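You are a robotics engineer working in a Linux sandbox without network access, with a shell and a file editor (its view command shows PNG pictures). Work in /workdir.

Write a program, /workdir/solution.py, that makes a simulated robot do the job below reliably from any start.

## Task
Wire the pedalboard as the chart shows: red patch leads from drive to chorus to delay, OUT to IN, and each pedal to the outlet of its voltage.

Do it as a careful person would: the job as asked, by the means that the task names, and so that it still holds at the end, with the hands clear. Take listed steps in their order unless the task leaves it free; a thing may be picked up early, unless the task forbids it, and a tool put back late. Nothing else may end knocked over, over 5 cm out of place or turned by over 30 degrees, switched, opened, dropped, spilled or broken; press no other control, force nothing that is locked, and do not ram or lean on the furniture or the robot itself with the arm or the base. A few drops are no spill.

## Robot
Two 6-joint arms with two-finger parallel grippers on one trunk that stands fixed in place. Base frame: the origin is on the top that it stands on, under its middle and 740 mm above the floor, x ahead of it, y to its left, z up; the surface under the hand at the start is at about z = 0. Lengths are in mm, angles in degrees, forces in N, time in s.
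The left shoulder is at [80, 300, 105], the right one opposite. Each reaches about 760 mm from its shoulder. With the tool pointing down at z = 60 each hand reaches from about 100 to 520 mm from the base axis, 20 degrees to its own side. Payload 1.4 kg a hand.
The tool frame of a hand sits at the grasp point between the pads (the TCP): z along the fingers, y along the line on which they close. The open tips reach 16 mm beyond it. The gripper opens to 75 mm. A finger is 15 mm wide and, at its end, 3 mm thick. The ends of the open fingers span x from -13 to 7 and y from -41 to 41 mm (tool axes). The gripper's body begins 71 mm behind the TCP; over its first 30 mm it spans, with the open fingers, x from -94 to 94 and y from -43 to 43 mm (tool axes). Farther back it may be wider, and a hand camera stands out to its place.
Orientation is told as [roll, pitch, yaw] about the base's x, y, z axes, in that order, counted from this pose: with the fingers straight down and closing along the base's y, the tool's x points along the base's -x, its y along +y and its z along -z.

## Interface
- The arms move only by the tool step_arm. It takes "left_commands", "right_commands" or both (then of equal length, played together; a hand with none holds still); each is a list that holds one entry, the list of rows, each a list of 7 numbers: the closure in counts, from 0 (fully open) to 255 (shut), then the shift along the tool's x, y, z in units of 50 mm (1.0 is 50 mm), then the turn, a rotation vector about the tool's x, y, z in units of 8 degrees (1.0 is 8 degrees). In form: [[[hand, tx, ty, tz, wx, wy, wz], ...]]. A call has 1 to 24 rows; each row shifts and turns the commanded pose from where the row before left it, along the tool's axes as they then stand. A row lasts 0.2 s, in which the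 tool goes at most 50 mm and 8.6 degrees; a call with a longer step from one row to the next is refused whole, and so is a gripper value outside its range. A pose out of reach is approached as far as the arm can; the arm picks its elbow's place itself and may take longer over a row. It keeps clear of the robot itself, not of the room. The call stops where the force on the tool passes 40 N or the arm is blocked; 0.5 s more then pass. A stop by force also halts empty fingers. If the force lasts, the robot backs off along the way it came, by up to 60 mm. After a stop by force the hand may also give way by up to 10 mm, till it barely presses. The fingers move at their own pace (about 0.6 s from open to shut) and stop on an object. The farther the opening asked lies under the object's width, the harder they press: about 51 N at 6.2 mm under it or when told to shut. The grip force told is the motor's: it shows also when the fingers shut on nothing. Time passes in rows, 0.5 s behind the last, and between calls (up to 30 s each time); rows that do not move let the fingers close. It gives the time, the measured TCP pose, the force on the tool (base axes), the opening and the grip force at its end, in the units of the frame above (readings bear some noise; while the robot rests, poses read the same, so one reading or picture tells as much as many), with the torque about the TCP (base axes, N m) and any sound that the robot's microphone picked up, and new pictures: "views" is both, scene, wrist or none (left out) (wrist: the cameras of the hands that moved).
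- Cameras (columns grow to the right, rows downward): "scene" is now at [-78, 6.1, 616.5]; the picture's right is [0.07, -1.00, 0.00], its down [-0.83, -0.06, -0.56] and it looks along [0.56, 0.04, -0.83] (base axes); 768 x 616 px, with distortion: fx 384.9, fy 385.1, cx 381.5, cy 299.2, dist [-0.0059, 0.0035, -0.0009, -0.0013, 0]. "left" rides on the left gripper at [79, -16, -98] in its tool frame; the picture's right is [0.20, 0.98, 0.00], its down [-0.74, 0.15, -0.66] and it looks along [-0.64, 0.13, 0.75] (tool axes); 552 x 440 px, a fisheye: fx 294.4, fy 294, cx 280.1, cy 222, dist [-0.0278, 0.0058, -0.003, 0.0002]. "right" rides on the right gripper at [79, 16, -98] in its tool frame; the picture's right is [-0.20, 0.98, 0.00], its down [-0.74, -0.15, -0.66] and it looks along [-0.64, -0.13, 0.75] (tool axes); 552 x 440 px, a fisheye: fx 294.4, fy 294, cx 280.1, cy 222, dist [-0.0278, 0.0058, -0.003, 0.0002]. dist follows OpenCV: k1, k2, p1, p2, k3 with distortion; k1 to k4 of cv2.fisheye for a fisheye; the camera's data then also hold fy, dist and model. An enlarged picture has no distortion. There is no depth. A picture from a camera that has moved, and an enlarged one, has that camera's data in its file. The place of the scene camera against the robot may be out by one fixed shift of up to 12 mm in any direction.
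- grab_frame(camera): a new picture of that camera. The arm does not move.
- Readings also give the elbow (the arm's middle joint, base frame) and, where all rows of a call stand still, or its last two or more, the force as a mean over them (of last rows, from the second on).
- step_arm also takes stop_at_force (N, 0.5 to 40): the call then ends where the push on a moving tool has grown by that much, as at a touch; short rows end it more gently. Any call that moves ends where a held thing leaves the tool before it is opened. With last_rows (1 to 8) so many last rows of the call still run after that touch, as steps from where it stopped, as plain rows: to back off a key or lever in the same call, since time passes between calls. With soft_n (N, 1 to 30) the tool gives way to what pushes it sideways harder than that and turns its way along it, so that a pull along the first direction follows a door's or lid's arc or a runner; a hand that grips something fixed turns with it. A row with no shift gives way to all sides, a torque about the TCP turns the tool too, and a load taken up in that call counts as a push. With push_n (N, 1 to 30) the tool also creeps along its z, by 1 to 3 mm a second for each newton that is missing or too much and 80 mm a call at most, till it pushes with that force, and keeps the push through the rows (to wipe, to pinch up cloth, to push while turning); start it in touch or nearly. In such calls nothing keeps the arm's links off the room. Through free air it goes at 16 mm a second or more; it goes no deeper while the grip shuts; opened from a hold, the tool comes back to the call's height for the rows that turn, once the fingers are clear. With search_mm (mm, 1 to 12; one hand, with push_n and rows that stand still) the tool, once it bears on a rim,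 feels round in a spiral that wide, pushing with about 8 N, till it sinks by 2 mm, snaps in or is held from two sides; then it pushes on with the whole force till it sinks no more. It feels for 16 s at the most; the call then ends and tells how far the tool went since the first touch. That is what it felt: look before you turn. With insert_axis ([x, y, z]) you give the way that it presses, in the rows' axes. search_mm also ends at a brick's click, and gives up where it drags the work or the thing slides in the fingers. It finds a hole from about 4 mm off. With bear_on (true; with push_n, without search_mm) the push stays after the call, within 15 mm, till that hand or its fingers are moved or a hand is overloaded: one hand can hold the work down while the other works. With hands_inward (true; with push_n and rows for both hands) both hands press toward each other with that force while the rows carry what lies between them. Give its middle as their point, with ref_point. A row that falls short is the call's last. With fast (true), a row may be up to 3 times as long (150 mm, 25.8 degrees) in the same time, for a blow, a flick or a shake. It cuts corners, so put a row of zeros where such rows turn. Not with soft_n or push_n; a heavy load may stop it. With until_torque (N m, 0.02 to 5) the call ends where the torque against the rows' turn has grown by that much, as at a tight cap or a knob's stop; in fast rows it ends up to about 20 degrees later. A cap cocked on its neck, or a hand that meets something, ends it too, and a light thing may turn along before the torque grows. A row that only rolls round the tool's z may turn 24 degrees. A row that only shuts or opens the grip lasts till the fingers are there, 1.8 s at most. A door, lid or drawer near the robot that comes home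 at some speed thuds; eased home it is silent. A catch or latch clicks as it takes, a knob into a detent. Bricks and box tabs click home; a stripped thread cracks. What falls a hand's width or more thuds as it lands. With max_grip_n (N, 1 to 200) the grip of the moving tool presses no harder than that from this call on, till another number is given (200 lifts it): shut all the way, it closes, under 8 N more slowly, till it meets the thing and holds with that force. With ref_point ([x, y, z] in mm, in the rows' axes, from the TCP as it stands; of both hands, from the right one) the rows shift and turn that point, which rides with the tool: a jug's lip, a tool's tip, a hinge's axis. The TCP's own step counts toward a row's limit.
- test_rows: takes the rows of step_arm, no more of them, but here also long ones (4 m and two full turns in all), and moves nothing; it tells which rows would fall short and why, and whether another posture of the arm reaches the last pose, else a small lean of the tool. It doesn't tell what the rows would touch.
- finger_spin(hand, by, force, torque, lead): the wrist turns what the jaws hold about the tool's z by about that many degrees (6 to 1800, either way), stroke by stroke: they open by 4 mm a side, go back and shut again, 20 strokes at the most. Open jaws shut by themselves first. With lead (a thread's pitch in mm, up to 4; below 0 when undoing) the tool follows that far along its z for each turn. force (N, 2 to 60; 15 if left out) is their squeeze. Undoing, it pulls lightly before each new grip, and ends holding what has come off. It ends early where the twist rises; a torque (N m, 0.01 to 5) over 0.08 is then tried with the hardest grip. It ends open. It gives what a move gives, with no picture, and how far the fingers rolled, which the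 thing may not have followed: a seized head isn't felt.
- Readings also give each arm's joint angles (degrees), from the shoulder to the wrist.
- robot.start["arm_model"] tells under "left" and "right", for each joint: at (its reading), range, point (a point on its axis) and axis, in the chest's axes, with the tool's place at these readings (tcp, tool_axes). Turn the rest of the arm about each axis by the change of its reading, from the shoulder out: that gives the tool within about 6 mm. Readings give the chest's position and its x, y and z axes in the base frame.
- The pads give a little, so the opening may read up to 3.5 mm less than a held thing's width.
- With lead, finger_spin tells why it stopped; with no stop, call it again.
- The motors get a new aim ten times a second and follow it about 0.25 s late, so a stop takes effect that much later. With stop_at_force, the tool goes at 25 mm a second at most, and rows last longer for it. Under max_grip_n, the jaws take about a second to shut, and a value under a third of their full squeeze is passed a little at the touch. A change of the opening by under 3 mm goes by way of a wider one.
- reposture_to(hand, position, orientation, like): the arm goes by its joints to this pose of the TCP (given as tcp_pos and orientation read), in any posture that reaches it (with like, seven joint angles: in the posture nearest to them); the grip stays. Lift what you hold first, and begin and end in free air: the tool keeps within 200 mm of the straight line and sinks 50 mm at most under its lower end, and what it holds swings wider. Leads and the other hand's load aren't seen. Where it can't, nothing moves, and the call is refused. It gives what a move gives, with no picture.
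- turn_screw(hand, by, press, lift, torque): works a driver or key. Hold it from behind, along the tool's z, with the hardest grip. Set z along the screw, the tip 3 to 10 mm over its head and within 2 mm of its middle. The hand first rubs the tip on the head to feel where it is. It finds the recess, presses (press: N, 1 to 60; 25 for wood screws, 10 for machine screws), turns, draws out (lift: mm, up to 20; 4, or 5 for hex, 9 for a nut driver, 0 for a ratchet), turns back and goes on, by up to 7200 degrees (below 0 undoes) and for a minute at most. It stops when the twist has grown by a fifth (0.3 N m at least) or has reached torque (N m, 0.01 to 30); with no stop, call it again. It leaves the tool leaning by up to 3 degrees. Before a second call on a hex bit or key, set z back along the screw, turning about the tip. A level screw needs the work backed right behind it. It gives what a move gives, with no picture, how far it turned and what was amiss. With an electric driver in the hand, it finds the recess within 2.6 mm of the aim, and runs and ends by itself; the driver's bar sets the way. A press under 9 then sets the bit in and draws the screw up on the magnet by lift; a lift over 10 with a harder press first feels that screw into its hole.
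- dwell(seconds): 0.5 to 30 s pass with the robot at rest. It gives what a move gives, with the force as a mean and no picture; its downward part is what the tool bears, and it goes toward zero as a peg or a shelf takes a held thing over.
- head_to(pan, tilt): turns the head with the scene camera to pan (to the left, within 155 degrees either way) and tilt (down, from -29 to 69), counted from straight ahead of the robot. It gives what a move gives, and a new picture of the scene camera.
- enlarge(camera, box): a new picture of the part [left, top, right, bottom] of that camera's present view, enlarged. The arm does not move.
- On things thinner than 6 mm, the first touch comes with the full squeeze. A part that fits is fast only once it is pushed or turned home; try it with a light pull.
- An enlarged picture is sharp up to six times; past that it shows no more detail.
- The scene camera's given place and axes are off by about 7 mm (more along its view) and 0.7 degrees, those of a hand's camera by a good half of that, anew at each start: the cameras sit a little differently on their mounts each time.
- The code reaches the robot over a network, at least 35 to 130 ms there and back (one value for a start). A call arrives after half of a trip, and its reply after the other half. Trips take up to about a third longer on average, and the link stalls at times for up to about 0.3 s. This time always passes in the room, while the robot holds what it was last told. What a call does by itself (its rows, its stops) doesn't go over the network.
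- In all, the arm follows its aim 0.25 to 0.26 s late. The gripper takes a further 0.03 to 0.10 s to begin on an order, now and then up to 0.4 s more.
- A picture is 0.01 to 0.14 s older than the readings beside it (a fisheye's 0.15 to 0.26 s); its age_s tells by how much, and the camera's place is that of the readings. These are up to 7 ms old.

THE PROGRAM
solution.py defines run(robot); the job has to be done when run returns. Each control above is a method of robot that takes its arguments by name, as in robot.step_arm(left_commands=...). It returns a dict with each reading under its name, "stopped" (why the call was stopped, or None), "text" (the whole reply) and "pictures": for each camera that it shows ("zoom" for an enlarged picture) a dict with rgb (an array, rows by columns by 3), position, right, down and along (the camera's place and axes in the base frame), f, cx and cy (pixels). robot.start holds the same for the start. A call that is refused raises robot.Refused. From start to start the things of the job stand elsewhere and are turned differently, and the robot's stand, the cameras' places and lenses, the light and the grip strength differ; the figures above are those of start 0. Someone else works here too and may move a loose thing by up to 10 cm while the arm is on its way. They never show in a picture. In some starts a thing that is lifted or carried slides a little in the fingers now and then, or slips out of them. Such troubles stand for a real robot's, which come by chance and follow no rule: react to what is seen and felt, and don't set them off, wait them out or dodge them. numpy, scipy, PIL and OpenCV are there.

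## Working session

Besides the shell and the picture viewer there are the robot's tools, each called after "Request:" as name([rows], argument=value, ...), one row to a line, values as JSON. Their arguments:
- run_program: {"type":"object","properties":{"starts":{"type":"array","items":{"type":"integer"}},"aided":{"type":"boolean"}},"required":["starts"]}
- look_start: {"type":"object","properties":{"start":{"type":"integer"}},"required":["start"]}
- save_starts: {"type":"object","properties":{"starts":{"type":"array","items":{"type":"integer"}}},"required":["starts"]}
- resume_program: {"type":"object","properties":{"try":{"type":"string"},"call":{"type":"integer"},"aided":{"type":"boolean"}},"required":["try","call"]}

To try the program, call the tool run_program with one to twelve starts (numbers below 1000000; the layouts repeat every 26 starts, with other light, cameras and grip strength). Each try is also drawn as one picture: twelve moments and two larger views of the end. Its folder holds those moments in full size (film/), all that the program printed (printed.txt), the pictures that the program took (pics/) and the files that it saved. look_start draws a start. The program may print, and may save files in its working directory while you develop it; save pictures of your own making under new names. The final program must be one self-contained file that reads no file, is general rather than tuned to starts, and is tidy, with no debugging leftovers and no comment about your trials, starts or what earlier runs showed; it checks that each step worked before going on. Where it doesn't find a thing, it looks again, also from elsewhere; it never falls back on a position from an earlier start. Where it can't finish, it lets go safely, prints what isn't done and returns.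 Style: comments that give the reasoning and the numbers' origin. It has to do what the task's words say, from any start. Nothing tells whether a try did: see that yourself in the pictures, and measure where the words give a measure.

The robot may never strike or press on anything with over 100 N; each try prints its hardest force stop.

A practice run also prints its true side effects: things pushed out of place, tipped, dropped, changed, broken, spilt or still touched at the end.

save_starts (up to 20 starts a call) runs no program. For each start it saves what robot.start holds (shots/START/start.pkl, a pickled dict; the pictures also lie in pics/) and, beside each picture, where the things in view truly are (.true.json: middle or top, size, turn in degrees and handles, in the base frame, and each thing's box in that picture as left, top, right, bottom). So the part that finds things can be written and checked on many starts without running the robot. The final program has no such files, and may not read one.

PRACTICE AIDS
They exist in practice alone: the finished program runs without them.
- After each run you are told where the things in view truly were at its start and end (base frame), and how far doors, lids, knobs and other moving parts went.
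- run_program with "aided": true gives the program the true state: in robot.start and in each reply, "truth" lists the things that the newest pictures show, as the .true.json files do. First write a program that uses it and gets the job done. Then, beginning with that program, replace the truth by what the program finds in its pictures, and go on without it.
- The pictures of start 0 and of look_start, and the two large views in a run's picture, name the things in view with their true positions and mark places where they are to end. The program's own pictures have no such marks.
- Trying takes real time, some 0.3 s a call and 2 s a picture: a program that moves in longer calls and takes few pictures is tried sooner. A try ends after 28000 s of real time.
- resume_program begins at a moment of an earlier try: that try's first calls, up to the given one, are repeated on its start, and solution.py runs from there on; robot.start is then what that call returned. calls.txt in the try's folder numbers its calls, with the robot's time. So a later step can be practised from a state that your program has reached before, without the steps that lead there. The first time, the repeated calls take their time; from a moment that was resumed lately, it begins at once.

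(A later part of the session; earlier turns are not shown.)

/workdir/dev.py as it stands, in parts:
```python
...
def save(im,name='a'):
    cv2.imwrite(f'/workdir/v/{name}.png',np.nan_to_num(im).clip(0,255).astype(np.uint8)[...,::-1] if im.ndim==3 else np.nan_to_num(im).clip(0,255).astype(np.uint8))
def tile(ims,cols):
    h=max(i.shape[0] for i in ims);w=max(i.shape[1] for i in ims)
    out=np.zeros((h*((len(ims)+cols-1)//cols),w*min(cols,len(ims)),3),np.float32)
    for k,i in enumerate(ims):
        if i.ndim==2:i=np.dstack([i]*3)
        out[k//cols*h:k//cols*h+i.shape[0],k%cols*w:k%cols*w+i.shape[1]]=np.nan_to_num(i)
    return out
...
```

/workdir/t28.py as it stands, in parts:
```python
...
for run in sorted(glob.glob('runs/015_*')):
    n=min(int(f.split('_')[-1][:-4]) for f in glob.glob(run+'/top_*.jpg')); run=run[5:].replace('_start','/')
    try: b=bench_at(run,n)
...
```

```bash
cd /workdir && ls runs/019_start104/top_* | tr '\n' ' ' | sed 's/runs.019_start104.top_//g; s/.jpg//g'; echo; ls runs/019_start108/top_* | tr '\n' ' ' | sed 's/runs.019_start108.top_//g; s/.jpg//g'; cat > tops.py <<'E'
from dev import *
# tops.py RUN[:call,call..] ...   (the last look up to that call; -1 = last)
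ims=[]
for a in sys.argv[1:]:
    run,_,calls=a.partition(':')
    d=glob.glob(f'runs/{run.replace("/","_start")}*')[0]; num=lambda f:int(f.split('_')[-1][:-4]); fs=sorted(glob.glob(d+'/top_*.jpg'),key=num)
    if calls: fs=[fs[int(c)] if int(c)<0 else [f for f in fs if num(f)<=int(c)][-1] for c in calls.split(',')]
    for f in fs:
        im=cv2.imread(f)[:,:,::-1][150:610,110:900].copy(); cv2.putText(im,run.split('/')[-1]+':'+f.split('_')[-1][:-4],(5,20),0,.7,(255,255,255),2); ims.append(im)
k=1 if len(ims)<=4 else .66
save(tile([cv2.resize(im,None,fx=k,fy=k,interpolation=cv2.INTER_AREA) for im in ims],min(len(ims),2 if len(ims)<=4 else 3)))
E
python tops.py 019/104:273,289 019/108:202,220; grep -v "sight\|tip\|test" runs/019_start104/out.txt | awk -F'[[ ]' '$2>=270 && $2<=335' | cut -c1-170
```

```text
026 051 076 091 114 138 170 185 208 223 249 272 287 298 309 320 331 345 356 372 386 397 408 423 433 447 462 476 487 503 519 534 547 562 573 587 603 617 628 639 655 
029 044 059 072 097 125 149 173 201 217 229 241 259 272 284 295 308 319 331 346 358 372 396 424 449 467 485 502 527 541 587 613 617 [272 346s] look base [-388.4  -72.6] -0.3 [None, None, None, None, None, None, None, 1.0, 1.0, 1.0]
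[273 346s] STEP carry 7 [-37.5 -59.8] 107 left cost 8.6 ([-70.0, 280.0], 100) ('pitch', -20, 'rev')
[275 353s]    fit 0.48 [-3.   0.5 -0.7] [-0.  -0.6  1.1]
[276 355s]    down [ 0.5  1.2  4.5  0.2 -0.3 -0. ] [-0.9  1.   5.4]
[278 358s]    gap 9.7
[287 370s] look base [-388.4  -72.6] -0.3 [None, None, None, None, None, None, None, 1.0, 1.0, 1.0]
[289 370s] STEP plug 7 [-72.3 273.4] 112 left cost 2.6 ('chorus', 1) ('pitch', 20, '')
[291 377s]    fit 0.24 [ 1.2  6.  -0.4] [  0.    4.4 -11.4]
[291 377s] SETBACK the power plug isn't where it should be
[298 383s] look base [-388.4  -72.6] -0.3 [None, None, None, None, None, None, None, 1.0, 1.0, 1.0]
[300 383s] STEP tow 7 [-72.3 273.4] 112 left cost 4.6 ([-71.0, 254.0], 82) ([-57.0, 233.0], [-78.0, 212.0])
[302 390s]    cable at (0.35, None)
[302 390s] SETBACK the power cable isn't where it should be
[309 396s] look base [-388.4  -72.6] -0.3 [None, None, None, None, None, None, None, 1.0, 1.0, 1.0]
[311 396s] STEP tow 7 [-73.9 270.8] 112 left cost 6.5 ([-79.0, 241.0], 72) ([-56.0, 211.0], [-104.0, 184.0])
[313 403s]    cable at (0.35, None)
[313 403s] SETBACK the power cable isn't where it should be
[320 408s] look base [-388.4  -72.6] -0.3 [None, None, None, None, None, None, None, 1.0, 1.0, 1.0]
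[322 408s] STEP plug 7 [-75.2 268.5] 112 left cost 8.2 ('chorus', 1) ('pitch', 20, '')
[324 416s]    fit 0.2 [ 0.  -2.5 -2.1] [0.  1.2 4.6]
[324 416s] SETBACK the power plug isn't where it should be
[331 422s] look base [-388.4  -72.6] -0.3 [None, None, None, None, None, None, None, 1.0, 1.0, 1.0]
[333 422s] STEP tow 7 [-75.2 268.4] 112 left cost 9.8 ([-77.0, 245.0], 98) ([-50.0, -60.0], [-128.0, -81.0])
```

View /workdir/v/a.png

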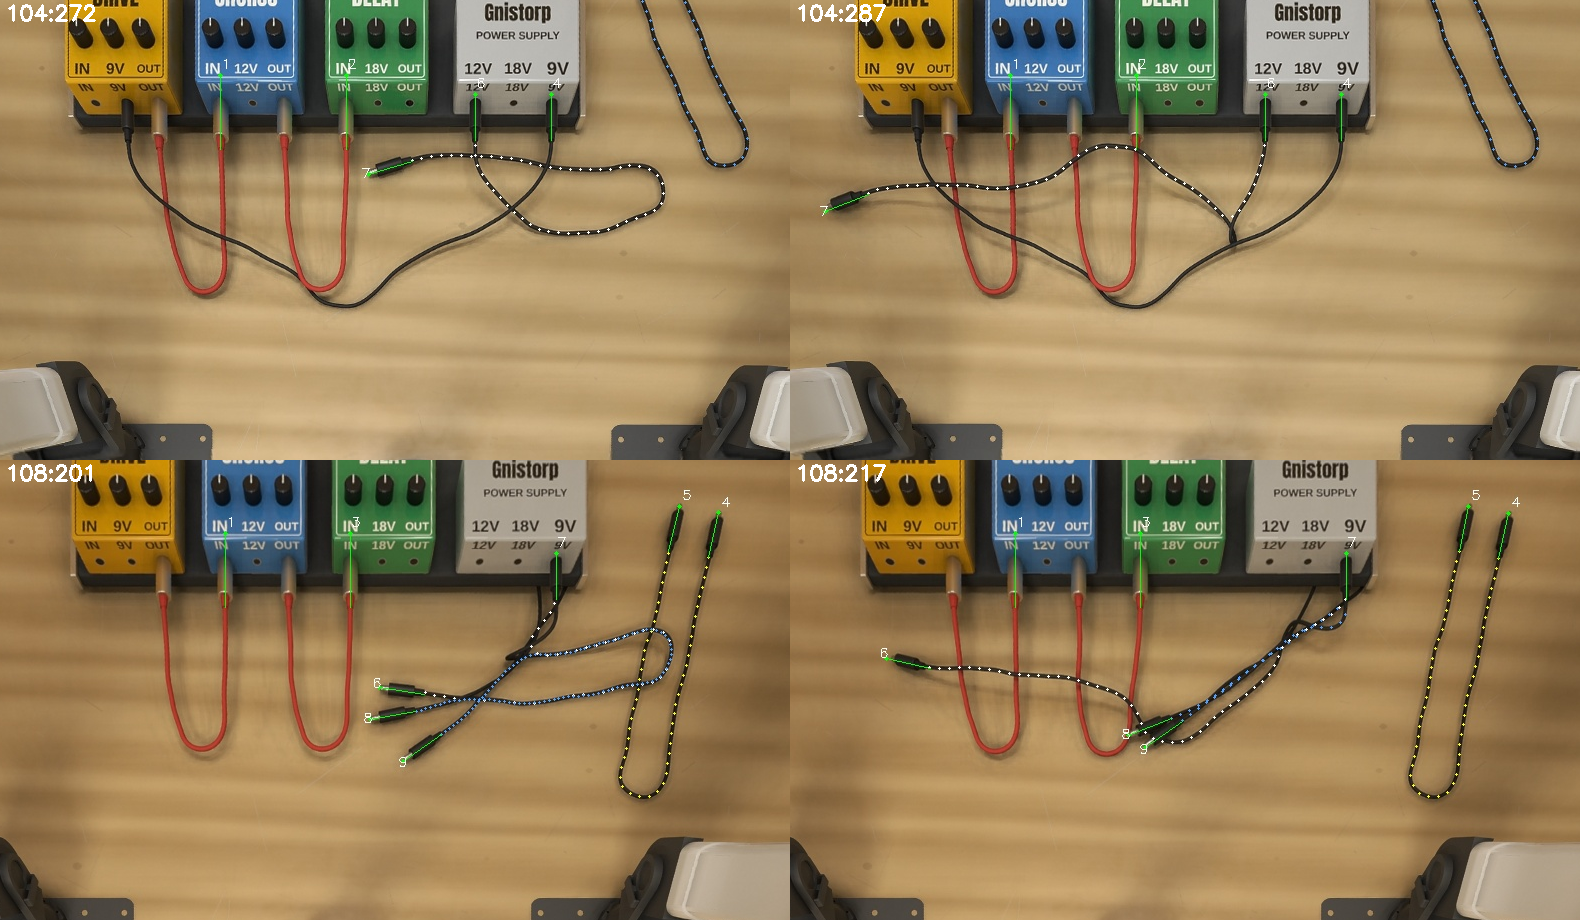

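```bash
cd /workdir && ls && wc -l src/*.py && cat e.py && cat mk.sh
```

```text
all_src.py
cam.py
coll.npy
coll.npz
coll2.npy
d2.py
d3.py
dev.py
e.py
e0.py
ex.py
exp_common.py
kin.py
m26.py
mem.log
mk.sh
mkset.py
p1.py
pics
rec.py
runs
set
shots
sm.py
solution.py
src
src_old1
src_old2
start0
t1.py
t10.py
t11.py
t12.py
t13.py
t2.py
t20.py
t21.py
t22.py
t23.py
t24.py
t25.py
t26.py
t27.py
t28.py
t29.py
t3.py
t30.py
t31.py
t32.py
t33.py
t34.py
t4.py
t5.py
t6.py
t7.py
t8.py
t9.py
tl.py
tops.py
v
x1.py
x2.py
  132 src/10_view.py
  166 src/20_board.py
  262 src/30_arm.py
  148 src/40_plug.py
  247 src/50_table.py
  191 src/60_bench.py
  252 src/70_hand.py
  202 src/80_plan.py
  213 src/90_job.py
 1813 total
STEPS=40; ENOUGH=11
cd /workdir; cat src/*.py e.py rec.py > solution.py; python -m pyflakes solution.py 2>/dev/null | grep -v "note\|redefinition"; python -c "compile(open('solution.py').read(),'s','exec')"
```

```bash
cd /workdir && cat src/10_view.py src/20_board.py
```

```text
import itertools

import cv2
import numpy as np
from scipy.optimize import least_squares
from scipy.spatial.transform import Rotation

X, Y, Z = np.eye(3)


def unit(v):
    return v / (np.linalg.norm(v, axis=-1, keepdims=True) + 1e-12)


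def turn(rotvec_deg):
    return Rotation.from_rotvec(np.array(rotvec_deg, float), degrees=True).as_matrix()


def about(axis, degrees):
    return turn(np.multiply.outer(degrees, axis))


def turn_of(R):
    return Rotation.from_matrix(R).as_rotvec(degrees=True)


class Pose:
    """A rigid placement, or a stack of them: R holds the axes as columns, p the origin."""

    def __init__(self, R=np.eye(3), p=np.zeros(3)):
        self.R, self.p = np.array(R, float), np.array(p, float)

    def __matmul__(self, other):
        return Pose(self.R @ other.R, (self.R @ other.p[..., None])[..., 0] + self.p)

    def __call__(self, points):
        return np.asarray(points, float) @ self.R.T + self.p

    def inv(self):
        return Pose(self.R.T, -self.R.T @ self.p)

    def nudged(self, d):
        """Shifted by d[:3] mm and turned about its own origin by d[3:] degrees (outer axes)."""
        return Pose(turn(d[3:]) @ self.R, self.p + d[:3])

    def shifted(self, d):
        return Pose(self.R, self.p + d)

    def minus(self, other):
        return np.r_[self.p - other.p, turn_of(self.R @ other.R.T)]


class View:
    """A picture with its lens, and the camera's pose: as told by the robot, and as believed."""

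    def __init__(self, pic):
        self.rgb = np.asarray(pic["rgb"], np.float32)
        self.f, self.fy = pic["f"], pic.get("fy", pic["f"])
        self.cx, self.cy = pic["cx"], pic["cy"]
        self.dist, self.fisheye = pic.get("dist"), pic.get("model") == "fisheye"
        axes = np.array([pic["right"], pic["down"], pic["along"]]).T
        self.told = Pose(Rotation.from_matrix(axes).as_matrix(), pic["position"])
        self.pose = self.told

    def lens(self, c):
        """Pixels of points given in the camera's axes."""
        x, y, z, d = c[..., 0], c[..., 1], c[..., 2], self.dist
        if self.fisheye:
            r = np.hypot(x, y) + 1e-9
            t = np.arctan2(r, z)
            t2 = t * t
            k = t * (1 + t2 * (d[0] + t2 * (d[1] + t2 * (d[2] + t2 * d[3])))) / r
            x, y = x * k, y * k
        else:
            z = np.maximum(z, 1e-3)
            x, y = x / z, y / z
            if d is not None:
                r2 = x * x + y * y
                k = 1 + r2 * (d[0] + r2 * (d[1] + r2 * d[4]))
                x, y = (x * k + 2 * d[2] * x * y + d[3] * (r2 + 2 * x * x),
                        y * k + 2 * d[3] * x * y + d[2] * (r2 + 2 * y * y))
        return np.stack([self.f * x + self.cx, self.fy * y + self.cy], -1)

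    def pixels(self, points, pose=None):
        return self.lens((pose or self.pose).inv()(points))

    def inside(self, px, margin=0):
        h, w = self.rgb.shape[:2]
        u, v = px[..., 0], px[..., 1]
        ok = (u >= margin) & (u <= w - 1 - margin) & (v >= margin) & (v <= h - 1 - margin)
        if self.fisheye:                          # the corners beyond the image circle are black
            ok &= np.hypot(u - self.cx, v - self.cy) < 0.97 * self.f - margin
        return ok

    def sample(self, points, image=None):
        """The picture's values at a 2-D grid of points; NaN where it doesn't reach."""
        px = self.pixels(points).astype(np.float32)
        out = cv2.remap(self.rgb if image is None else image, px[..., 0], px[..., 1], cv2.INTER_LINEAR)
        out[~self.inside(px)] = np.nan
        return out


def enlarged(robot, camera, view, centre, size):
    """A new, enlarged picture of the pixels around `centre` in a camera's view, with that view's pose."""
    full = np.array(view.rgb.shape[1::-1])
    size = np.minimum(size, full)
    corner = np.clip(centre - size / 2, 0, full - size)
    zoom = View(robot.enlarge(camera=camera, box=[int(v) for v in (*corner, *(corner + size))])["pictures"]["zoom"])
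    zoom.pose = view.pose
    return zoom


def grid(centre, a, b, half_a, half_b, step):
    """Points of a flat patch: columns run along a, rows along b."""
    u = np.arange(-round(half_a / step), round(half_a / step) + 1) * step
    v = np.arange(-round(half_b / step), round(half_b / step) + 1) * step
    return np.asarray(centre, float) + u[None, :, None] * a + v[:, None, None] * b


def peak(score):
    """Highest value of a 2-D map, and its place (column, row) from the middle, between pixels."""
    r, c = np.unravel_index(np.argmax(score), score.shape)
    h, w = score.shape
    if not (0 < r < h - 1 and 0 < c < w - 1):
        return -1.0, np.zeros(2)

    def vertex(a, b, c_):
        return 0.5 * (a - c_) / min(a - 2 * b + c_, -1e-9)
    return score[r, c], np.array([c - (w - 1) / 2 + vertex(*score[r, c - 1:c + 2]),
                                  r - (h - 1) / 2 + vertex(*score[r - 1:r + 2, c])])


# ---------------------------------------------------------------------------------------------
# The pedalboard. All work is planned in its frame: the origin is on the table under the middle
# of the boxes' front plane, x runs into the sockets, y to the left, z up. The sizes are the
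# product's, measured in enlarged pictures against its overall length of 502 mm.
# ---------------------------------------------------------------------------------------------
DECK = 25.0                                       # top of the board under the boxes
BOARD = (-13, -253, 0), (140, 253, DECK + 3)      # its corners, with the cheeks at its ends
SOCKET_Z = 39.0
#         name      middle y  half width  depth  top   socket pitch
BOXES = {"drive": (187.0, 47.0, 114.0, 63.0, 30.0),
         "chorus": (69.0, 47.0, 114.0, 63.0, 30.0),
         "delay": (-49.0, 47.0, 114.0, 63.0, 30.0),
         "supply": (-177.0, 56.0, 80.0, 63.0, 36.0)}
PEDALS = ("drive", "chorus", "delay")
IN, POWER, OUT = 0, 1, 2                          # a pedal's sockets from left to right
SOCKETS = {(name, k): np.array([0.0, y + (1 - k) * pitch, SOCKET_Z])
           for name, (y, _, _, _, pitch) in BOXES.items() for k in range(3)}
MOUTH = np.array([0.0, 0.2, 0.45])                # a socket's axis, against where its dark disc shows
STEP = 0.25                                       # mm per pixel of a rectified patch


def colour_maps(rgb):
    """How yellow, blue and green each pixel is (0 to 1), whatever the light's cast."""
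    r, g, b = np.moveaxis(rgb + 4, -1, 0)
    top = rgb.max(-1)
    yellow = np.clip((0.34 - b / r) / 0.1, 0, 1) * (g > 0.5 * r) * (g < 1.1 * r) * (top > 50)
    blue = np.clip((b / r - 1.35) / 0.3, 0, 1) * (b > g) * (top > 50)
    green = np.clip((g / np.maximum(r, b) - 1.15) / 0.15, 0, 1) * (top > 40)
    return np.stack([yellow, blue, green]).astype(np.float32)


def colour_model():
    """Points on the pedals and just around them, the colour map (index) to read at each, and a
    weight: above zero where that colour should show, below zero where it should not."""
    model = []
    for kind, name in enumerate(PEDALS):
        y, half, depth, top, _ = BOXES[name]
        for dy in np.linspace(2 - half, half - 2, 9):
            for x, z, w in ((0, DECK + 2, 1), (0, DECK + 7, 1), (0, DECK - 2, -1), (0, DECK - 7, -1),
                            (0, top - 17, 1), (22, top, 0.5), (depth - 5, top, 0.5), (depth + 5, top, -0.5)):
                model.append((x, y + dy, z, kind, w))
        for side in (-1, 1):
            for z in (DECK + 2, DECK + 5, DECK + 8):
                model += [(0, y + side * (half + dy), z, kind, -np.sign(dy)) for dy in (-6, -2, 2, 6)]
    model = np.array(model)
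    return model[:, :3], model[:, 3].astype(int), model[:, 4] / model[:, 4].clip(0).sum()


def find_board(view):
    """The board's frame in the frame of the view's pose, to about 10 mm: the place on the table
    where a yellow, a blue and a green box stand side by side. None if there is none. The search
    ends with the arms' reach, short of where the chart shows the same three colours."""
    step, best = 4.0, (0.5, None)
    for yaw in range(-30, 31, 6):
        axes = turn(yaw * Z)
        plane = grid([420, 0, BOXES["drive"][3]], axes[:, 1], axes[:, 0], 640, 200, step)
        maps = colour_maps(np.nan_to_num(view.sample(plane)))
        fits = []
        for name, colour in zip(PEDALS, maps):    # a box of that colour, with less of it all round
            y, half, depth = np.array(BOXES[name][:3]) / step
            inner = cv2.blur(colour, (int(2 * half), int(depth)))
            outer = cv2.blur(colour, (int(2 * half) + 10, int(depth) + 10))
            fits.append(np.roll(2 * inner - outer, (-round(depth / 2 - 4), -round(y)), (0, 1)).clip(0))
        score = np.prod(fits, 0) ** (1 / 3)
        at = np.unravel_index(score.argmax(), score.shape)
        if score[at] > best[0]:
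            best = score[at], Pose(axes, plane[at] * [1, 1, 0])
    return best[1]


def coarse_register(view, sigma):
    """Move the camera's pose till the coloured boxes fall on their colours (a cross-entropy
    search). Returns the share of the model's points that then agree."""
    maps = np.stack([cv2.GaussianBlur(m, (0, 0), 1.2) for m in colour_maps(view.rgb)])
    points, kinds, weight = colour_model()
    rng, sigma = np.random.default_rng(0), np.array(sigma, float)
    mean, cov = np.zeros(6), np.diag(sigma ** 2)
    for _ in range(18):
        d = rng.multivariate_normal(mean, cov, 500)
        px = view.lens((points - (view.pose.p + d[:, None, :3])) @ (turn(d[:, 3:]) @ view.pose.R))
        ok = view.inside(px)
        u, v = np.moveaxis(np.rint(px * ok[..., None]).astype(int), -1, 0)
        agree = (maps[kinds, v, u] * ok) @ weight
        best = d[np.argsort(0.004 * ((d / sigma) ** 2).sum(1) - agree)[:50]]
        mean, cov = best.mean(0), 1.3 * np.cov(best.T) + np.diag((0.02 * sigma) ** 2)
    view.pose = view.pose.nudged(mean)
    return agree.max()


def hole_template():
    """A socket as it looks from the front: a dark disc of about 6.5 mm in a bright face."""
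    r = np.linalg.norm(grid(np.zeros(3), Y, Z, 6.5, 6.5, STEP), axis=-1)
    return cv2.GaussianBlur((r > 3.2).astype(np.float32), (0, 0), 0.4 / STEP)


class Mark:
    """A flat patch of the board with a known look, which a camera can find again."""

    def __init__(self, centre, a, b, look, socket=None):
        self.centre, self.a, self.b, self.look, self.socket = np.array(centre, float), a, b, look, socket

    def find(self, view, reach, image):
        """Where the patch shows in the picture (pixel), looking up to reach mm around."""
        h, w = self.look.shape
        patch = view.sample(grid(self.centre, self.a, self.b, (w // 2) * STEP + reach,
                                 (h // 2) * STEP + reach, STEP), image)
        if np.isnan(patch).mean() > 0.25:
            return None
        patch[np.isnan(patch)] = np.nanmedian(patch)
        value, shift = peak(cv2.matchTemplate(patch, self.look, cv2.TM_CCOEFF_NORMED))
        if value < 0.8:
            return None
        return view.pixels(self.centre + STEP * (shift[0] * self.a + shift[1] * self.b))


HOLES = [Mark(p - 0.5 * X, Y, Z, hole_template(), key) for key, p in SOCKETS.items()]   # rims stand proud


def tones(view):
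    """One grey picture for holes and one for print. Holes are dark in the strongest colour
    channel; the print is white or black, which stands out best in red on every box."""
    return np.ascontiguousarray(view.rgb.max(-1)), np.ascontiguousarray(view.rgb[..., 0])


def register(views, marks, sigma, reaches=(6, 2.5)):
    """Refine the common pose of pictures from one camera place by the marks that they show.
    The believed pose counts as a weak measurement. Returns the marks found, and their pixels."""
    start, found = views[0].pose, []
    images = [tones(v) for v in views]
    d = np.zeros(6)
    for reach in reaches:
        found = [(v, m, px) for v, (holes, ink) in zip(views, images) for m in marks
                 for px in [m.find(v, reach, holes if m.socket else ink)] if px is not None]
        if len(found) < 3:
            break

        def misses(d_):                           # in mm at the mark's distance
            pose = start.nudged(d_)
            return np.array([(v.pixels(m.centre, pose) - px) * np.linalg.norm(m.centre - pose.p) / v.f
                             for v, m, px in found])
        for scale in (5, 1.5):                    # marks are good to about 0.2 mm
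            d = least_squares(lambda d_: np.r_[misses(d_).ravel() / 0.2, d_ / sigma], d,
                              loss="cauchy", f_scale=scale).x
        found = [f for f, miss in zip(found, misses(d)) if np.linalg.norm(miss) < 0.9]
        for v in views:
            v.pose = start.nudged(d)
    return found


def print_marks(views):
    """The printed labels as the scene camera shows them now, to be found by the hand cameras.
    They stay in sight when the sockets are filled."""
    spots = []
    for (name, _), p in SOCKETS.items():
        spots.append(((0, p[1], SOCKET_Z + 17.5), Y, Z, 13, 5.5))
        spots.append(((11.0, p[1], BOXES[name][3]), Y, X, 13, 7))
    marks = []
    for centre, a, b, half_a, half_b in spots:
        for view in views:
            look = view.sample(grid(centre, a, b, half_a, half_b, STEP), tones(view)[1])
            if not np.isnan(look).any():
                marks.append(Mark(centre, a, b, cv2.GaussianBlur(look, (0, 0), 0.3 / STEP)))
                break
    return marks
```

```bash
cd /workdir && cat src/30_arm.py
```

```text
# ---------------------------------------------------------------------------------------------
# The arms
# ---------------------------------------------------------------------------------------------
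JOINTS = [0, 1, 3, 4, 5, 6]                       # the third of the seven readings is no joint
UPRIGHT = np.array([0, 0, 0, 0, 90, 0.0])
DOWN = np.diag([-1.0, 1.0, -1.0])                 # the tool's axes at orientation [0, 0, 0]
OPEN = 75.0
STIFFNESS = np.array([80, 80, 80, 10, 10, 10.0])  # N m per radian: read torque against the joints' lag
# Balls round the fingers, the gripper and its camera (x, y, z in tool axes, radius). With the
# shapes in Arm.room they are fitted to what test_rows tells of the robot's body, to within 10 mm.
HULL = np.array([(0, 0, -31, 39), (-47, 0, -88, 65), (85, 0, -99, 22.0)])


class Setback(Exception):
    """A step didn't work. The hand lets go safely, and the job goes on from a fresh look."""


def tool_pose(p, yaw=0.0, pitch=0.0, roll=0.0):
    """The tool heading along yaw, its fingers pitched that way, and rolled about that heading."""
    return Pose(about(Z, yaw) @ about(X, roll) @ about(Y, -pitch) @ DOWN, p)


class Chain:
    """An arm's kinematics from robot.start["arm_model"], in the base frame: a swing about the
    upright, three pitch joints, and a wrist whose last two axes meet."""

    def __init__(self, start, side):
        model, chest = start["arm_model"][side], np.array(start["chest position"])
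        self.rest, self.limits = np.array(model["at"])[JOINTS], np.array(model["range"])[JOINTS]
        self.points, self.axes = np.array(model["point"])[JOINTS] + chest, unit(np.array(model["axis"])[JOINTS])
        self.tool = Pose(np.array(model["tool_axes"]).T, model["tcp"] + chest)
        # Stretched upright, the arm lies in one plane with all axes along the base's. That rids
        # the model of its rounding, so that the closed solution below is exact.
        tool, axes, points = self.frames(UPRIGHT)
        points[:, 1] = tool.p[1] = points[0, 1]
        self.rest, self.axes, self.points, self.tool = UPRIGHT, np.round(axes), points, Pose(np.round(tool.R), tool.p)
        wrist = np.r_[points[5, :2], points[4, 2]]
        self.wrist = self.tool.inv()(wrist)
        self.links = np.diff([*points[:4], wrist], axis=0) @ [1, 0, 1j]          # as complex numbers in that plane
        self.limits[2, 0] = np.angle(self.links[2] / self.links[1], deg=True) + 10      # never quite straight

    def frames(self, q):
        """The tool's pose, and each joint's axis and a point on it."""
        R, t, axes, points = np.eye(3), np.zeros(3), [], []
        for axis, point, step in zip(self.axes, self.points, turn(self.axes * (q - self.rest)[:, None])):
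            axes.append(R @ axis)
            points.append(R @ point + t)
            t, R = t + R @ (point - step @ point), R @ step
        return Pose(R, t) @ self.tool, np.array(axes), np.array(points)

    def pose(self, q):
        return self.frames(q)[0]

    def solve(self, goal):
        """Joint angles for a pose, or for a stack of poses. Too far off, the arm points that way."""
        foot, upper, fore, hand = self.links
        x, y, z = np.moveaxis(goal.R @ self.wrist + goal.p - self.points[0], -1, 0)
        swing = np.arctan2(y, x)
        R = about(Z, -np.degrees(swing)) @ goal.R @ self.tool.R.T
        pitch = np.arctan2(R[..., 0, 2], R[..., 2, 2]) % (2 * np.pi)
        span = np.hypot(x, y) + 1j * z - foot - hand * np.exp(-1j * pitch)
        bend = (abs(span) ** 2 - abs(upper) ** 2 - abs(fore) ** 2) / (2 * abs(upper * fore))
        elbow = np.arccos(np.clip(bend, -1, 1)) + np.angle(fore / upper)
        shoulder = np.angle((upper + fore * np.exp(-1j * elbow)) / span)
        q = np.stack([swing, shoulder, elbow, pitch - shoulder - elbow, -np.arcsin(R[..., 1, 2].clip(-1, 1)),
                      np.arctan2(R[..., 1, 0], R[..., 1, 1])], -1)
        return UPRIGHT + np.degrees(q) * self.axes.sum(1)

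    def slack(self, q):
        """Degrees left to the nearest joint limit."""
        return np.minimum(q - self.limits[:, 0], self.limits[:, 1] - q).min(-1)


class Arm:
    """One arm, moved in the board's frame.

    The readings are those of the motors, so the true pose is modelled as the read joints plus an
    offset each, on a base that stands a little off; every sight of the board refines both.
    Friction lets each joint rest up to `lag` degrees behind its command, so commands lead by
    that much in the direction of travel."""

    def __init__(self, robot, side):
        self.robot, self.side, self.base, self.other = robot, side, Pose(), None
        self.chain = Chain(robot.start, side)
        self.lag = np.array([0.35, 0.82, 0.87, 0.6, 0.58, 0.5])        # both refined by every free move
        self.bias = np.array([0, -0.25, -0.08, -0.1, 0, 0])
        self.errors = np.zeros(9)                 # six joint offsets, then the base's shift
        self.sights = []
        self.opening, self.parked = OPEN, False
        self.take(robot.start)
        self.restart()
        self.lens = View(robot.start["pictures"][side])
        self.mount = self.read.inv() @ self.lens.told

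    def restart(self):
        self.command, self.aim, self.lead, self.load = self.read, self.q, np.zeros(6), np.zeros(6)

    def take(self, reply):
        """Note a reply's readings. Joints come from the pose, which is told more finely."""
        get = lambda name: np.array(reply[f"{self.side}_{name}"], float)
        self.read = Pose(Rotation.from_euler("xyz", get("orientation"), degrees=True).as_matrix() @ DOWN,
                         get("tcp_pos"))
        self.q = self.chain.solve(self.read)
        self.gap, self.force = float(get("finger_gap")), self.base.R @ get("force")
        self.reply = reply

    def pose_at(self, q, errors=None):
        errors = self.errors if errors is None else errors
        return self.base @ self.chain.pose(q + errors[:6]).shifted(errors[6:])

    @property
    def pose(self):
        return self.pose_at(self.q)

    def joints_for(self, pose):
        """The readings at which the tool truly has this pose."""
        return self.chain.solve((self.base.inv() @ pose).shifted(-self.errors[6:])) - self.errors[:6]

    def room(self, pose):
        """How far the hand is from the head's post, the shoulders and the plinth."""
        tool = self.base.inv() @ pose
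        x, y, z = np.moveaxis(HULL[:, :3] @ np.swapaxes(tool.R, -1, -2) + tool.p[..., None, :], -1, 0)
        shoulder = np.hypot(np.hypot(x - 76, np.abs(y) - 300), np.maximum(z - 104, 0))
        return (np.min([np.hypot(x, y) - 21, shoulder - 56, np.maximum(x - 91, z - 62)], 0) - HULL[:, 3]).min(-1)

    def slack(self, pose):
        """Degrees left to the nearest joint limit; room to the robot's body counts in the same way."""
        return np.minimum(self.chain.slack(self.joints_for(pose)), self.room(pose) / 2 + 6)

    def clears(self, tools):
        """Does the robot find no fault with going through these poses, from above the first?"""
        goals = [self.command] + [self.chain.pose(self.joints_for(tool)) for tool in (tools[0].shifted(50 * Z), *tools)]
        steps = [a.inv() @ b for a, b in zip(goals, goals[1:])]
        rows = [[0, *map(float, step.p / 50), *map(float, turn_of(step.R) / 8)] for step in steps]
        text = self.robot.test_rows(**{self.side + "_commands": [rows]})["text"]
        if "fall short" in text: print("   test", text)
        return "robot's body" not in text

    def learn(self, camera):
        """Refit the errors to all true camera poses seen so far (each good to 1 mm, 0.4 degrees)."""
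        self.sights.append((self.q, self.base.inv() @ camera))
        self.refit()

    def refit(self):
        prior = np.array([1, 1, 1, 2, 2, 3, 12, 12, 3.0])

        def misses(errors):
            return np.concatenate([(self.pose_at(q, errors) @ self.mount).minus(self.base @ seen)
                                   / [1, 1, 1, 0.4, 0.4, 0.4] for q, seen in self.sights] + [errors / prior])
        self.errors = least_squares(misses, self.errors, loss="soft_l1", max_nfev=8).x

    def rows_to(self, goal):
        """Rows that take the command to a base-frame pose, within a row's 50 mm and 8.6 degrees."""
        step = self.command.inv() @ goal
        spin = turn_of(step.R)
        n = int(max(1, np.ceil(np.linalg.norm(step.p) / 49), np.ceil(np.linalg.norm(spin) / 8.5)))
        self.command = goal
        return [[self.closure(), *(turn(spin * k / n).T @ step.p / n / 50), *(spin / n / 8)] for k in range(n)]

    def closure(self):
        return round(255 * (1 - self.opening / OPEN))

    def still(self, n):
        return [[self.closure(), 0, 0, 0, 0, 0, 0]] * n

    def play(self, rows, **options):
        """Run rows, 24 to a call. Returns why the arm stopped early, or None."""
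        self.heard = ""
        for k in range(0, len(rows), 24):
            part = [[float(x) for x in row] for row in rows[k:k + 24]]
            reply = self.robot.step_arm(**{self.side + "_commands": [part]}, **options)
            self.take(reply)
            self.heard += str(reply.get("heard", ""))
            if reply["stopped"]:
                for arm in (self, self.other):    # a stop leaves both commands where the arms are
                    arm.take(reply)
                    arm.restart()
                return reply["stopped"]
            if "out of reach" in reply["text"]:
                print("   short:", [l for l in reply["text"].split("\n") if "out of reach" in l])
                self.reset_command()
                return "out of reach"
        return None

    def reset_command(self):
        """Rows add up, so one that fell short leaves the command unknown. Set it anew, to where the arm is."""
        position, orientation, joints = (self.reply[f"{self.side}_{name}"]
                                         for name in ("tcp_pos", "orientation", "joint angles"))
        self.restart()
        try:
            self.take(self.robot.reposture_to(hand=self.side, position=position, orientation=orientation, like=joints))
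        except self.robot.Refused as e:
            print("   refused", e)

    def give(self, q, force, point):
        """How far (degrees) the soft joints give when the tool pushes with `force` at `point`."""
        pose, axes, points = self.chain.frames(q)
        return np.degrees(np.cross(axes, pose(point) - points) @ (self.base.R.T @ force) / 1000 / STIFFNESS)

    def rows_through(self, *goals, speed=35.0, push=None):
        """Rows through poses in straight lines, at `speed` mm a row.
        push: a force and its point (tool axes) that the tool is to exert at the end."""
        path = [self.aim]
        least = min(14, self.room(self.pose_at(self.aim)), self.room(goals[-1])) - 1

        def kept_off(pose):                       # the way bends round the robot's body, which is behind it
            return next((p for p in (pose.shifted(d * X) for d in range(0, 150, 3)) if self.room(p) > least), pose)

        for goal in map(kept_off, goals):
            q0, p0 = path[-1], self.pose_at(path[-1]).p
            q1 = self.joints_for(goal)
            if self.chain.slack(q1) < 0:
                raise Setback(f"the {self.side} arm can't reach")
            n = int(max(1, np.ceil(np.linalg.norm(goal.p - p0) / speed), np.ceil(np.abs(q1 - q0).max() / 7)))
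            for t in np.arange(1, n + 1) / n:     # turning as the joints would keeps within their limits
                blend = q0 + t * (q1 - q0)
                q = self.joints_for(kept_off(Pose(self.pose_at(blend).R, p0 + t * (goal.p - p0))))
                path.append(blend if self.chain.slack(q) < 1 else q)
        load = np.zeros(6) if push is None else self.give(path[-1], *push)
        path += [path[-1]] * int(np.abs(load - self.load).max() / 4 + 2 - len(path))
        rows = []
        for before, q, part in zip(path, path[1:], np.linspace(self.load, load, len(path))[1:]):
            self.lead = np.where(np.abs(q - before) > 0.02, np.sign(q - before), self.lead)
            command = np.clip(q + part + self.lead * self.lag + self.bias, *(self.chain.limits + [0.7, -0.7]).T)
            rows += self.rows_to(self.chain.pose(command))
        self.aim, self.load, self.parked = path[-1], load, False
        return rows

    def move(self, *goals, speed=35.0, rest=1, free=True):
        """Go through poses and rest for some rows. Where a free move ends tells of the friction."""
        first = self.q
        stopped = self.play(self.rows_through(*goals, speed=speed) + self.still(rest))
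        if free and rest and not stopped:
            miss = ((self.aim - first) * self.lead > 0.5) * np.clip(self.aim - self.q, -0.3, 0.3)
            self.lag += 0.15 * miss * self.lead
            self.bias += 0.25 * miss
        return stopped

    def grip(self, opening, **options):
        self.opening = opening
        return self.play(self.still(2), **options)

    def park(self):
        """Up and back over the arm's own base, where it hides nothing from the scene camera."""
        if not self.parked:
            out = 1 if self.side == "left" else -1
            self.move(self.base @ tool_pose([310, 330 * out, 260], 7 * out, 35), speed=48, rest=0)
            self.parked = True

    def view(self):
        """The hand camera's picture, with the pose that the arm's model gives it."""
        view = View(self.robot.grab_frame(camera=self.side)["pictures"][self.side])
        view.pose = self.pose @ self.mount
        return view

    def zoom(self, points):
        """An enlarged picture of these points, with the pose that the arm's model gives it."""
        self.lens.pose = self.pose @ self.mount
        px = self.lens.pixels(points)
        return enlarged(self.robot, self.side, self.lens, (px.min(0) + px.max(0)) / 2, max(110, np.ptp(px, axis=0).max() + 50))
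```

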